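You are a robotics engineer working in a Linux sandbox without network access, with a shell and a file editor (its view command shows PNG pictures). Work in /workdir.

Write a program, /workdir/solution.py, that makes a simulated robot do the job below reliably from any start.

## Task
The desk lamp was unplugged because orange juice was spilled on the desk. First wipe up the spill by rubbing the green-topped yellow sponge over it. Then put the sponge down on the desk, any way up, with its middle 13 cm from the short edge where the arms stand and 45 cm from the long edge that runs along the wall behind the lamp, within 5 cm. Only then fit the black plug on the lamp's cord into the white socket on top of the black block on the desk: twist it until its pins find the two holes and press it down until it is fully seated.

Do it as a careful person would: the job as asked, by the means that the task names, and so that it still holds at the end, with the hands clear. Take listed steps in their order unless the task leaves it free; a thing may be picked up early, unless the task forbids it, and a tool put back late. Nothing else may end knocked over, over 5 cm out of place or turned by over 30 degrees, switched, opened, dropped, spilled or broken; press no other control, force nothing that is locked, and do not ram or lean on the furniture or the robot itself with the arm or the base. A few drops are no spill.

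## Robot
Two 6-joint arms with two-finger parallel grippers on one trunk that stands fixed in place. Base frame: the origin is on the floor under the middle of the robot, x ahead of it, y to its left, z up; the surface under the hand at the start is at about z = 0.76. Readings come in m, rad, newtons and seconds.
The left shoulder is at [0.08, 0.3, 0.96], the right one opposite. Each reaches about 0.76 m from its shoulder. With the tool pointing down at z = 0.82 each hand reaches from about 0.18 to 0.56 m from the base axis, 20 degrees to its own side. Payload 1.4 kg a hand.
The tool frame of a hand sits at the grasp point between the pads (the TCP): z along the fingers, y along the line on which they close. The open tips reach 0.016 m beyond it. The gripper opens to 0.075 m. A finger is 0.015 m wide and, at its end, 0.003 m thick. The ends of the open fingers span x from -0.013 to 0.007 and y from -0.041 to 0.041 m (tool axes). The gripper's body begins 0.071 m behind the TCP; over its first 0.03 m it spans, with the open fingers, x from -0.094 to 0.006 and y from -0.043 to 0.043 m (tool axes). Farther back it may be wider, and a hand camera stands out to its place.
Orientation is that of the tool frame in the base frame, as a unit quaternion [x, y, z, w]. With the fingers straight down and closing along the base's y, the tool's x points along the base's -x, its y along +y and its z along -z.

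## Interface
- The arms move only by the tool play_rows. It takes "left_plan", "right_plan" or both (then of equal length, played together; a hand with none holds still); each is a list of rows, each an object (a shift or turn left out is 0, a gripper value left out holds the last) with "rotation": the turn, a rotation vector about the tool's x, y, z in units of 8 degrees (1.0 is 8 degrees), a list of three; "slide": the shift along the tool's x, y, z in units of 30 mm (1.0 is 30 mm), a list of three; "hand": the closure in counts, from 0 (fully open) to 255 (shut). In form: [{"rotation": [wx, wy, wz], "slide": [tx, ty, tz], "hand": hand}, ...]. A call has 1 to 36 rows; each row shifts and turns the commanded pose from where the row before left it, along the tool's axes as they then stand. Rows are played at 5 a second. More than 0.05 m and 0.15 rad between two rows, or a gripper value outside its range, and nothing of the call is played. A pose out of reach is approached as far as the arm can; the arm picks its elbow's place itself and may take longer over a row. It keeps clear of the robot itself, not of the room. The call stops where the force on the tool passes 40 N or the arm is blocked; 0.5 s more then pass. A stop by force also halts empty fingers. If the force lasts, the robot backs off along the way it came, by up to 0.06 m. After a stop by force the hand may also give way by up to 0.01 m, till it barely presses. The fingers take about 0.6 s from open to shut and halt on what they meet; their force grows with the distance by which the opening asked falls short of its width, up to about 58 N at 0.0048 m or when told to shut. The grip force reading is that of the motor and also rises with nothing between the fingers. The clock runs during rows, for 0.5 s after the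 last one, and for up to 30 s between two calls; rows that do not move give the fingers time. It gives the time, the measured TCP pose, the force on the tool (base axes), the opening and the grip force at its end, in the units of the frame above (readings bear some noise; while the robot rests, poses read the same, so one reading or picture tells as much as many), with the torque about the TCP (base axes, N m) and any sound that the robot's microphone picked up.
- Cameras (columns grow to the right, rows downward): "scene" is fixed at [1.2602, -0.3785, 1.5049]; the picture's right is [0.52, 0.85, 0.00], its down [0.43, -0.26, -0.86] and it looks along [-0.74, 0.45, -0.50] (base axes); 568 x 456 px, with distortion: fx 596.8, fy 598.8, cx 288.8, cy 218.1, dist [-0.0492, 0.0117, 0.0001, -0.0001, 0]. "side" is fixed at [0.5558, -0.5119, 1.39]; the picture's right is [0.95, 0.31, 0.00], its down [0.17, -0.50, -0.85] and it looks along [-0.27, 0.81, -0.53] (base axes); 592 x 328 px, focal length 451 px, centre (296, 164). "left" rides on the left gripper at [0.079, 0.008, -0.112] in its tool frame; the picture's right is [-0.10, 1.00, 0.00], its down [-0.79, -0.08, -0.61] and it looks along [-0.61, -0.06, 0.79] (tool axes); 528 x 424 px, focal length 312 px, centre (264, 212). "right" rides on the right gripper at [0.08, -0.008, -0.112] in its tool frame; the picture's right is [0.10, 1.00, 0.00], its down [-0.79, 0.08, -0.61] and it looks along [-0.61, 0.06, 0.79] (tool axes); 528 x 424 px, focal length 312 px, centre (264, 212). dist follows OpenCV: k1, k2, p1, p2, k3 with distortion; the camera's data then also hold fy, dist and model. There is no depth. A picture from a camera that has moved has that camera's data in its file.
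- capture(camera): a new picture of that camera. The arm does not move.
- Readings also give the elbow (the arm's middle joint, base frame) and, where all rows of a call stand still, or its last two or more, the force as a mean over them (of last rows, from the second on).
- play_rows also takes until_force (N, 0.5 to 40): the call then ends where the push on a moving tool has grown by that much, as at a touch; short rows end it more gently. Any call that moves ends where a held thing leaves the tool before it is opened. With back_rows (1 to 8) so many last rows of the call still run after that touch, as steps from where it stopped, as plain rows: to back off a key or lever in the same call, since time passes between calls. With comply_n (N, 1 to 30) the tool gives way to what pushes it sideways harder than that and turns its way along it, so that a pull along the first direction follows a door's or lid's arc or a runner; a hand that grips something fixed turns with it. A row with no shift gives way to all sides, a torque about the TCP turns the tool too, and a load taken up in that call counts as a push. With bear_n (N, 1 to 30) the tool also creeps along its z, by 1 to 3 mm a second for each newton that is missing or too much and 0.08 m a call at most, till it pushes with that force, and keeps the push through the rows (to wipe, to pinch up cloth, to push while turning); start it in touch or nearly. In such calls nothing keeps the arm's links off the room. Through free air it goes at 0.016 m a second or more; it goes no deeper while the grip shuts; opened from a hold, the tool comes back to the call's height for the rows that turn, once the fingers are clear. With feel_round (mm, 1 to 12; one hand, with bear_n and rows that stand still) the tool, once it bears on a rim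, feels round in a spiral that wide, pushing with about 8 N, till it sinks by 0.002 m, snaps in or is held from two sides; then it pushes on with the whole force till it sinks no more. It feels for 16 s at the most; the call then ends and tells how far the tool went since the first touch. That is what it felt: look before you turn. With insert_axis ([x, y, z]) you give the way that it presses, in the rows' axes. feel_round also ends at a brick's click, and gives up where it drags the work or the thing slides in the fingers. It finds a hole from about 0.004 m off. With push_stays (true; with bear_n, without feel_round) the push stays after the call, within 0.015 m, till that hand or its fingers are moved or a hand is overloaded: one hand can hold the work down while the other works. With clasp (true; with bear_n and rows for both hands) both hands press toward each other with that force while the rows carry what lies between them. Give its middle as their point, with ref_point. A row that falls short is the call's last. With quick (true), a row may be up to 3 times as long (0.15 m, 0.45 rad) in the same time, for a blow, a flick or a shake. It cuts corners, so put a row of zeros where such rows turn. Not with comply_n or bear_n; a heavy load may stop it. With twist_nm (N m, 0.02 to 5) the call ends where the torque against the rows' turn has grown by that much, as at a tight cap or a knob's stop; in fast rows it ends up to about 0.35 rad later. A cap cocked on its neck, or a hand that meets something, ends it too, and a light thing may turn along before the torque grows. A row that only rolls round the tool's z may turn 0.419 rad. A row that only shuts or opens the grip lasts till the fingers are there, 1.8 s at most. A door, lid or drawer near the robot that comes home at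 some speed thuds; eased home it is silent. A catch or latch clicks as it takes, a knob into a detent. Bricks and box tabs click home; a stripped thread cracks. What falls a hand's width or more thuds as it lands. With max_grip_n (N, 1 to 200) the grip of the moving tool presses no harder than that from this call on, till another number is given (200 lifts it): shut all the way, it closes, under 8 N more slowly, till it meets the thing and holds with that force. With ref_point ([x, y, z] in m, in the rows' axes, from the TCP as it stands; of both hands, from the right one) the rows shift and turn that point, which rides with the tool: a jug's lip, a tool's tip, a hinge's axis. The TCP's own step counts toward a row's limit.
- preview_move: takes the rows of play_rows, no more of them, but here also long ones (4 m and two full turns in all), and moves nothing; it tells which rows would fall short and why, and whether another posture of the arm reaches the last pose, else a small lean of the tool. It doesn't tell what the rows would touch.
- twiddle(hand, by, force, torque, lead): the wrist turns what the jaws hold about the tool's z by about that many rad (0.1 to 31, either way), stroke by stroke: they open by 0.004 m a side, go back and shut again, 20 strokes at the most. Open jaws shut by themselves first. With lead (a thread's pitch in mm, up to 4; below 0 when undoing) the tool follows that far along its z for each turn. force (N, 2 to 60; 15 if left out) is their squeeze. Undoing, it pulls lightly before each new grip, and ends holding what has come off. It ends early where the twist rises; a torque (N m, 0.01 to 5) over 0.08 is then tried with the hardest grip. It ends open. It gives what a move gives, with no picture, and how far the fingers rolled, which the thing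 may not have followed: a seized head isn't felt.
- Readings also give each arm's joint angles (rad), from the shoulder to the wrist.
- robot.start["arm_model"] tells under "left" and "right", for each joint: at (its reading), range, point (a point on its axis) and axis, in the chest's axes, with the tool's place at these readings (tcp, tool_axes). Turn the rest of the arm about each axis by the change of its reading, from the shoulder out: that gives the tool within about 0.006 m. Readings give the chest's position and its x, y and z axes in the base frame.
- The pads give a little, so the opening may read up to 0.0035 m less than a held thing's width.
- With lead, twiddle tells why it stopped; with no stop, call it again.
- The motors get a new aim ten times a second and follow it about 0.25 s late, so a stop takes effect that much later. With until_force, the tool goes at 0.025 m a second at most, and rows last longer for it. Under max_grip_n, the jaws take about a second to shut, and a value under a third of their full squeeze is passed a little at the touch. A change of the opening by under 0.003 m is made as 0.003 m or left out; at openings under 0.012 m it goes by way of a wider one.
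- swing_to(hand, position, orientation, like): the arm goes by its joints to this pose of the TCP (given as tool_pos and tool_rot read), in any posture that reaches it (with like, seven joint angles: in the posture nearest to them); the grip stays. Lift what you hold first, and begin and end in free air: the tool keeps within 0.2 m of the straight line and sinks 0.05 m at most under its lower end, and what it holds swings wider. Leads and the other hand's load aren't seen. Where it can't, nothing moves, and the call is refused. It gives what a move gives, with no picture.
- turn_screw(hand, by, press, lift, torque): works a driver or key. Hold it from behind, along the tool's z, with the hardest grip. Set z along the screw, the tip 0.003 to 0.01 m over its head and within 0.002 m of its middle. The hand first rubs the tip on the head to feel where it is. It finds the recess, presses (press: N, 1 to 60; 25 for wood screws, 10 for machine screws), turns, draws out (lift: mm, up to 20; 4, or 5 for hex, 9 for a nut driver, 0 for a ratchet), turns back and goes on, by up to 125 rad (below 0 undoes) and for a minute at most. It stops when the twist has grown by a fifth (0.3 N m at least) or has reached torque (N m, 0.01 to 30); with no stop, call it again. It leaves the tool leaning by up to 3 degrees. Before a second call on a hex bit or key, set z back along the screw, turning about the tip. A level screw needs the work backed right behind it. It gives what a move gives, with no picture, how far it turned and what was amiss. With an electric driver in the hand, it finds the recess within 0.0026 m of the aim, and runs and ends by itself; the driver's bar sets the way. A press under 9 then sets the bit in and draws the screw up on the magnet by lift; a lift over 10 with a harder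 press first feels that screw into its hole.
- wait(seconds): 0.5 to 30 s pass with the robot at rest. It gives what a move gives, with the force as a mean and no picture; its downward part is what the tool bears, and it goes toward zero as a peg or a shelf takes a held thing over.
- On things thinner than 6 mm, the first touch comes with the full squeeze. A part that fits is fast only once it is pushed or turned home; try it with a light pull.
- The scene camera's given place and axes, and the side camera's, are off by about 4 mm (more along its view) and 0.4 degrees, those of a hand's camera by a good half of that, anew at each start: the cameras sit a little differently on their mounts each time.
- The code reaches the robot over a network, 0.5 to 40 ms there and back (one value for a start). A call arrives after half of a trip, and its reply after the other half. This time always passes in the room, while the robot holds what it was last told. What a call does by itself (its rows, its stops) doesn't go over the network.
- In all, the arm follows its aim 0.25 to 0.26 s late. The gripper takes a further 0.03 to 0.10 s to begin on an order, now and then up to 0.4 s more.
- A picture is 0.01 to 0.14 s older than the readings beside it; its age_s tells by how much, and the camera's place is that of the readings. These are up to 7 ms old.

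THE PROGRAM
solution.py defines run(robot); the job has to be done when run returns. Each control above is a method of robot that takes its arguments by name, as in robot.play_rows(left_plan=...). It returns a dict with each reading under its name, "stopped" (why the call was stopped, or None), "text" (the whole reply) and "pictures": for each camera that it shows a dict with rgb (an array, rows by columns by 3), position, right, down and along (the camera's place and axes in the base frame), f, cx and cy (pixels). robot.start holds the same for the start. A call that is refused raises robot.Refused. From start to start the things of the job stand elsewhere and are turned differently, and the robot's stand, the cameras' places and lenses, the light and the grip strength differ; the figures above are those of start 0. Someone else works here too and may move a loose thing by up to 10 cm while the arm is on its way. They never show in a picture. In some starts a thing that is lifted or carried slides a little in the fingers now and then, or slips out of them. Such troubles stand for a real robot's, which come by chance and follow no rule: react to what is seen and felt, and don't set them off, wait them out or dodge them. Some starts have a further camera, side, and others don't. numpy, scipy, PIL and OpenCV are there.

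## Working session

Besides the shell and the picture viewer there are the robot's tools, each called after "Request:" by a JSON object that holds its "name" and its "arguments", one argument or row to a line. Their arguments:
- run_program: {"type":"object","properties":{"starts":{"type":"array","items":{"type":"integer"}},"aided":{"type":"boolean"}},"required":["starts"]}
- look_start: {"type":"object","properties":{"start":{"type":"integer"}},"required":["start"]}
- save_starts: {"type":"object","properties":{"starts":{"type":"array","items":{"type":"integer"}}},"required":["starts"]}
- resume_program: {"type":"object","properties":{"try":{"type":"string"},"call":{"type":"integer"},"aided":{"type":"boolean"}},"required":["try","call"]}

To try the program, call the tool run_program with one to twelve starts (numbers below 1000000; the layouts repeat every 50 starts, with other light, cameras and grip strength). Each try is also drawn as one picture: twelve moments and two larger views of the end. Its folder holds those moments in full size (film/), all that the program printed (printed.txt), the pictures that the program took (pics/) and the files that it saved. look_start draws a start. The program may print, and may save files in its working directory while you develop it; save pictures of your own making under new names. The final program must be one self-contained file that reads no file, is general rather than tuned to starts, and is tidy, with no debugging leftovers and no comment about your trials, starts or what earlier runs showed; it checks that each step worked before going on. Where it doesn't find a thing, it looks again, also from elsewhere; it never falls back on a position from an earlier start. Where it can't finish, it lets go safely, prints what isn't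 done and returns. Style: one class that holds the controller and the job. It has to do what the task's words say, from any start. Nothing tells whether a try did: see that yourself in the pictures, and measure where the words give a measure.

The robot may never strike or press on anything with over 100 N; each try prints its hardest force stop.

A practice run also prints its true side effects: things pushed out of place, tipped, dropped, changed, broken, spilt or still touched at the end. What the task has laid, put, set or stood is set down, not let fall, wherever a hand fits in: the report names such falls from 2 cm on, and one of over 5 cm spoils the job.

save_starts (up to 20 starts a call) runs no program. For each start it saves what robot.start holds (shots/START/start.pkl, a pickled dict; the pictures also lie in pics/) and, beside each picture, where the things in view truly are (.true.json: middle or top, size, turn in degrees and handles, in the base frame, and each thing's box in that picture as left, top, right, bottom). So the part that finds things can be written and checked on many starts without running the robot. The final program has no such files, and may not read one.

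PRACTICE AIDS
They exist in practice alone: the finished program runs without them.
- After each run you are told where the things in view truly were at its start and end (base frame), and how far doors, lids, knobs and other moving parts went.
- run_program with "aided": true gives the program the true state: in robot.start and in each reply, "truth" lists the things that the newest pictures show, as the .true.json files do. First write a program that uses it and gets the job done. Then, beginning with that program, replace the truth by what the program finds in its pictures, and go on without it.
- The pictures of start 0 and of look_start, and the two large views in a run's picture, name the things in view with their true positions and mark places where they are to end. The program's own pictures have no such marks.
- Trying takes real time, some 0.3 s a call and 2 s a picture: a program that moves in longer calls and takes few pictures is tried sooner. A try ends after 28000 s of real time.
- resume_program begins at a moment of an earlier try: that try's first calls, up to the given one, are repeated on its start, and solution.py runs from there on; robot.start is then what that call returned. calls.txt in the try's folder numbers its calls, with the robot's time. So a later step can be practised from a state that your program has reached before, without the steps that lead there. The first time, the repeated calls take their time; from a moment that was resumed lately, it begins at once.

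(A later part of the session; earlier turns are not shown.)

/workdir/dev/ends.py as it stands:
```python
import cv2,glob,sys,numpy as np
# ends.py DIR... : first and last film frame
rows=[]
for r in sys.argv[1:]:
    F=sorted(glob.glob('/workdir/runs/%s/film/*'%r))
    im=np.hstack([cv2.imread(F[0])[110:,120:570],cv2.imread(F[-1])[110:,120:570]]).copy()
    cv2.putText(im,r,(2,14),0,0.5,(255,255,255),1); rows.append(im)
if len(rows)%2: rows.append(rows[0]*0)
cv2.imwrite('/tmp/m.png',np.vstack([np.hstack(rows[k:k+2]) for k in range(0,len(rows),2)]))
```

View /tmp/m.png

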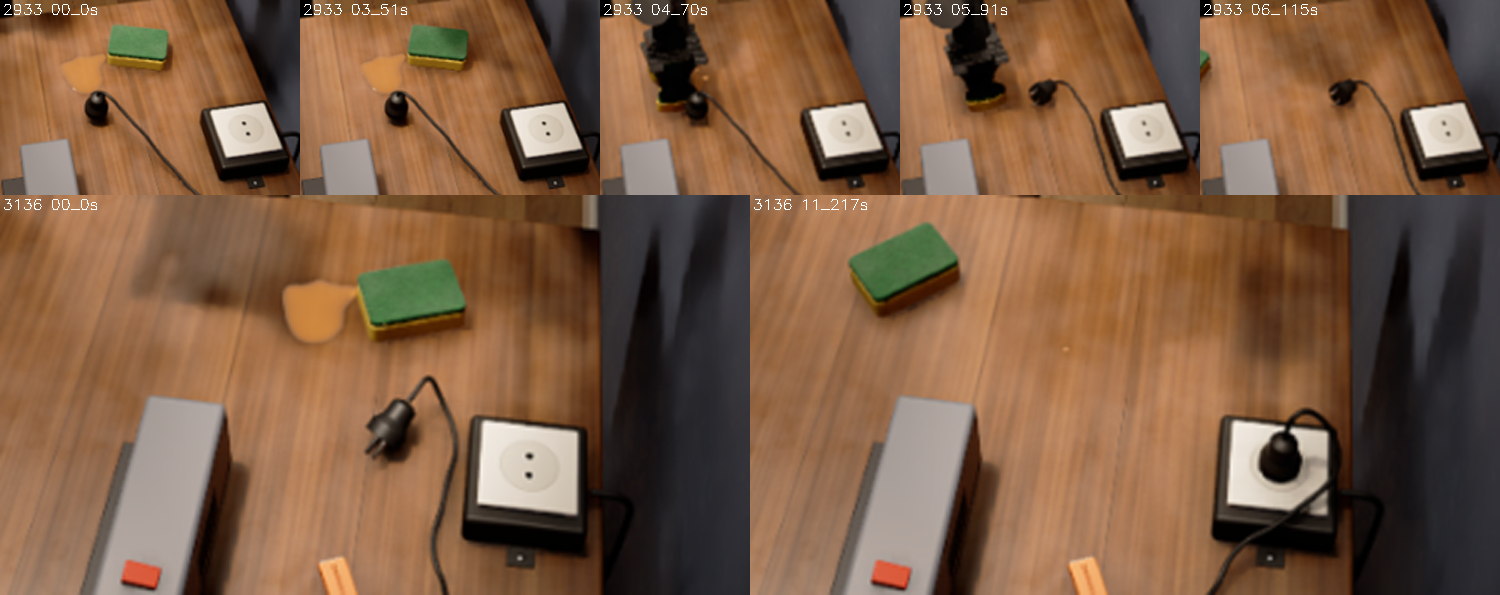

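Request:
{"name": "run_program", "arguments": {
  "starts": [3846,3948,4049,4121]
}}

```text
start 3846: the program ran to its end; ended at 191 s after 135 calls; force stops 0; side effects: none; picture: runs/064_start3846/film.png
truly, at the start (base frame, m): sponge middle [0.317, 0.246, 0.776]; desk middle [1.135, -0.18, 0.38], turned 0.0 degrees; lamp plug middle [0.45, 0.278, 0.778], turned 2.0 degrees; desk socket middle [0.53, 0.38, 0.794], turned 0.0 degrees; magnifying glass middle [0.35, -0.26, 0.769], turned 12.0 degrees; ruler middle [0.45, -0.355, 0.761], turned 1.0 degrees; coin middle [0.43, -0.185, 0.761], turned 150.0 degrees; coin middle [0.5, -0.18, 0.761], turned 0.0 degrees; coin middle [0.465, -0.14, 0.761], turned 50.0 degrees; coin middle [0.515, -0.125, 0.761], turned 100.0 degrees; calculator middle [0.65, -0.22, 0.77], turned -8.0 degrees; lamp cord middle [0.618, 0.307, 0.77]; highlighter middle [0.76, -0.27, 0.769], turned 75.0 degrees; usb stick middle [0.74, -0.12, 0.764], turned 40.0 degrees; eraser middle [0.65, 0.235, 0.766], turned 25.0 degrees
truly, at the end (base frame, m): sponge middle [0.335, 0.002, 0.776]; desk middle [1.135, -0.18, 0.38], turned 0.0 degrees; lamp plug middle [0.53, 0.38, 0.816], turned -180.0 degrees; desk socket middle [0.53, 0.38, 0.794], turned 0.0 degrees; magnifying glass middle [0.35, -0.26, 0.769], turned 12.0 degrees; ruler middle [0.45, -0.355, 0.761], turned 1.0 degrees; coin middle [0.43, -0.185, 0.761], turned 150.0 degrees; coin middle [0.465, -0.14, 0.761], turned 50.0 degrees; coin middle [0.5, -0.18, 0.761], turned 0.0 degrees; coin middle [0.515, -0.125, 0.761], turned 100.0 degrees; lamp cord middle [0.614, 0.39, 0.808]; eraser middle [0.65, 0.235, 0.766], turned 25.0 degrees; calculator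 middle [0.65, -0.22, 0.77], turned -8.0 degrees; note checker middle [0.63, 0.07, 0.804], turned 0.0 degrees
truly, parts that move: note checker switch turns from -12 (shut) to 12 (open) degrees: -12 at the start, -12 to -12 on the way, -12 at the end; desk lamp switch turns from -12 (shut) to 12 (open) degrees: 12 at the start, 12 to 12 on the way, 12 at the end
The job is done.

start 3948: the program ran to its end; ended at 206 s after 153 calls; force stops 0; side effects: none; picture: runs/064_start3948/film.png
truly, at the start (base frame, m): sponge middle [0.322, 0.273, 0.776]; desk middle [1.135, -0.18, 0.38], turned 0.0 degrees; lamp plug middle [0.484, 0.271, 0.789], turned 35.0 degrees; desk socket middle [0.53, 0.38, 0.794], turned 0.0 degrees; magnifying glass middle [0.35, -0.26, 0.769], turned 12.0 degrees; ruler middle [0.45, -0.355, 0.761], turned 1.0 degrees; coin middle [0.43, -0.185, 0.761], turned 150.0 degrees; coin middle [0.5, -0.18, 0.761], turned 0.0 degrees; coin middle [0.465, -0.14, 0.761], turned 50.0 degrees; coin middle [0.515, -0.125, 0.761], turned 100.0 degrees; calculator middle [0.65, -0.22, 0.77], turned -8.0 degrees; highlighter middle [0.76, -0.27, 0.769], turned 75.0 degrees; usb stick middle [0.74, -0.12, 0.764], turned 40.0 degrees; lamp cord middle [0.641, 0.32, 0.791]
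truly, at the end (base frame, m): sponge middle [0.332, 0.007, 0.776]; desk middle [1.135, -0.18, 0.38], turned 0.0 degrees; lamp plug middle [0.53, 0.38, 0.816], turned 0.0 degrees; desk socket middle [0.53, 0.38, 0.794], turned 0.0 degrees; magnifying glass middle [0.35, -0.26, 0.769], turned 12.0 degrees; ruler middle [0.45, -0.355, 0.761], turned 1.0 degrees; coin middle [0.43, -0.185, 0.761], turned 150.0 degrees; coin middle [0.465, -0.14, 0.761], turned 50.0 degrees; coin middle [0.5, -0.18, 0.761], turned 0.0 degrees; coin middle [0.515, -0.125, 0.761], turned 100.0 degrees; lamp cord middle [0.658, 0.351, 0.8]; calculator middle [0.65, -0.22, 0.77], turned -8.0 degrees; eraser middle [0.65, 0.235, 0.766], turned 25.0 degrees; note checker middle [0.63, 0.07, 0.804], turned 0.0 degrees
truly, parts that move: note checker switch turns from -12 (shut) to 12 (open) degrees: -12 at the start, -12 to -12 on the way, -12 at the end; desk lamp switch turns from -12 (shut) to 12 (open) degrees: 12 at the start, 12 to 12 on the way, 12 at the end
The job is done.

start 4049: the program ran to its end; ended at 207 s after 149 calls; force stops 0; side effects: none; picture: runs/064_start4049/film.png
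truly, at the start (base frame, m): sponge middle [0.374, 0.274, 0.776]; desk middle [1.185, -0.18, 0.38], turned 0.0 degrees; lamp plug middle [0.554, 0.202, 0.789], turned 174.0 degrees; desk socket middle [0.58, 0.38, 0.794], turned 0.0 degrees; coin middle [0.48, -0.185, 0.761], turned 150.0 degrees; coin middle [0.515, -0.14, 0.761], turned 50.0 degrees; magnifying glass middle [0.4, -0.26, 0.769], turned 12.0 degrees; coin middle [0.565, -0.125, 0.761], turned 100.0 degrees; coin middle [0.55, -0.18, 0.761], turned 0.0 degrees; lamp cord middle [0.669, 0.312, 0.788]
truly, at the end (base frame, m): sponge middle [0.383, 0.003, 0.776]; desk middle [1.185, -0.18, 0.38], turned 0.0 degrees; lamp plug middle [0.58, 0.38, 0.816], turned -180.0 degrees; desk socket middle [0.58, 0.38, 0.794], turned 0.0 degrees; magnifying glass middle [0.4, -0.26, 0.769], turned 12.0 degrees; ruler middle [0.5, -0.355, 0.761], turned 1.0 degrees; coin middle [0.48, -0.185, 0.761], turned 150.0 degrees; coin middle [0.515, -0.14, 0.761], turned 50.0 degrees; coin middle [0.55, -0.18, 0.761], turned 0.0 degrees; coin middle [0.565, -0.125, 0.761], turned 100.0 degrees; lamp cord middle [0.681, 0.385, 0.799]
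truly, parts that move: note checker switch turns from -12 (shut) to 12 (open) degrees: -12 at the start, -12 to -12 on the way, -12 at the end; desk lamp switch turns from -12 (shut) to 12 (open) degrees: 12 at the start, 12 to 12 on the way, 12 at the end
The job is done.

start 4121: the program ran to its end; ended at 270 s after 198 calls; force stops 0; side effects: none; picture: runs/064_start4121/film.png
truly, at the start (base frame, m): sponge middle [0.383, 0.25, 0.776]; desk middle [1.185, -0.18, 0.38], turned 0.0 degrees; lamp plug middle [0.653, 0.172, 0.789], turned 105.0 degrees; desk socket middle [0.58, 0.38, 0.794], turned 0.0 degrees; coin middle [0.48, -0.185, 0.761], turned 150.0 degrees; magnifying glass middle [0.4, -0.26, 0.769], turned 12.0 degrees; coin middle [0.515, -0.14, 0.761], turned 50.0 degrees; coin middle [0.565, -0.125, 0.761], turned 100.0 degrees; coin middle [0.55, -0.18, 0.761], turned 0.0 degrees; ruler middle [0.5, -0.355, 0.761], turned 1.0 degrees
truly, at the end (base frame, m): sponge middle [0.382, 0.0, 0.776]; desk middle [1.185, -0.18, 0.38], turned 0.0 degrees; lamp plug middle [0.58, 0.38, 0.816], turned 180.0 degrees; desk socket middle [0.58, 0.38, 0.794], turned 0.0 degrees; magnifying glass middle [0.4, -0.26, 0.769], turned 12.0 degrees; ruler middle [0.5, -0.355, 0.761], turned 1.0 degrees; coin middle [0.48, -0.185, 0.761], turned 150.0 degrees; coin middle [0.515, -0.14, 0.761], turned 50.0 degrees; coin middle [0.55, -0.18, 0.761], turned 0.0 degrees; coin middle [0.565, -0.125, 0.761], turned 100.0 degrees; lamp cord middle [0.669, 0.39, 0.808]
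truly, parts that move: note checker switch turns from -12 (shut) to 12 (open) degrees: -12 at the start, -12 to -12 on the way, -12 at the end; desk lamp switch turns from -12 (shut) to 12 (open) degrees: 12 at the start, 12 to 12 on the way, 12 at the end
The job is done.
```

```bash
cd /workdir && python3 dev/ends.py 064_start3846 064_start3948 064_start4049 064_start4121; cmp solution.py runs/064_start4121/solution.py && echo "tested file is in place"; grep -c "^class " solution.py; grep -n "^import\|^from" solution.py; grep -niE "trial|debug|layout|TODO|earlier run|pickle|open\(|imwrite" solution.py
```

```text
tested file is in place
1
3:from itertools import combinations, product
4:from types import SimpleNamespace as Record
6:import cv2
7:import numpy as np
8:from scipy.ndimage import gaussian_filter1d, maximum_filter1d, median_filter, minimum_filter1d
9:from scipy.optimize import least_squares
10:from scipy.spatial import cKDTree
11:from scipy.spatial.transform import Rotation
```

View /tmp/m.png

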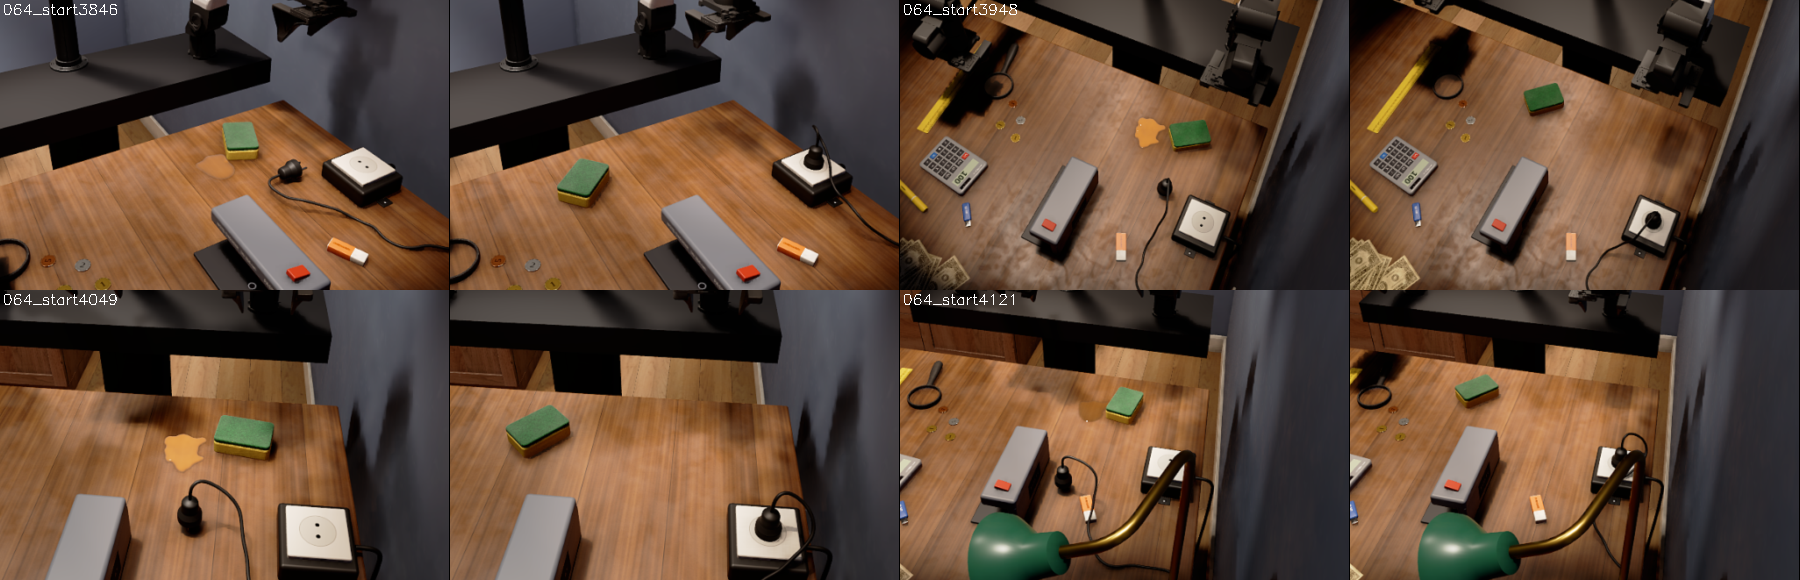

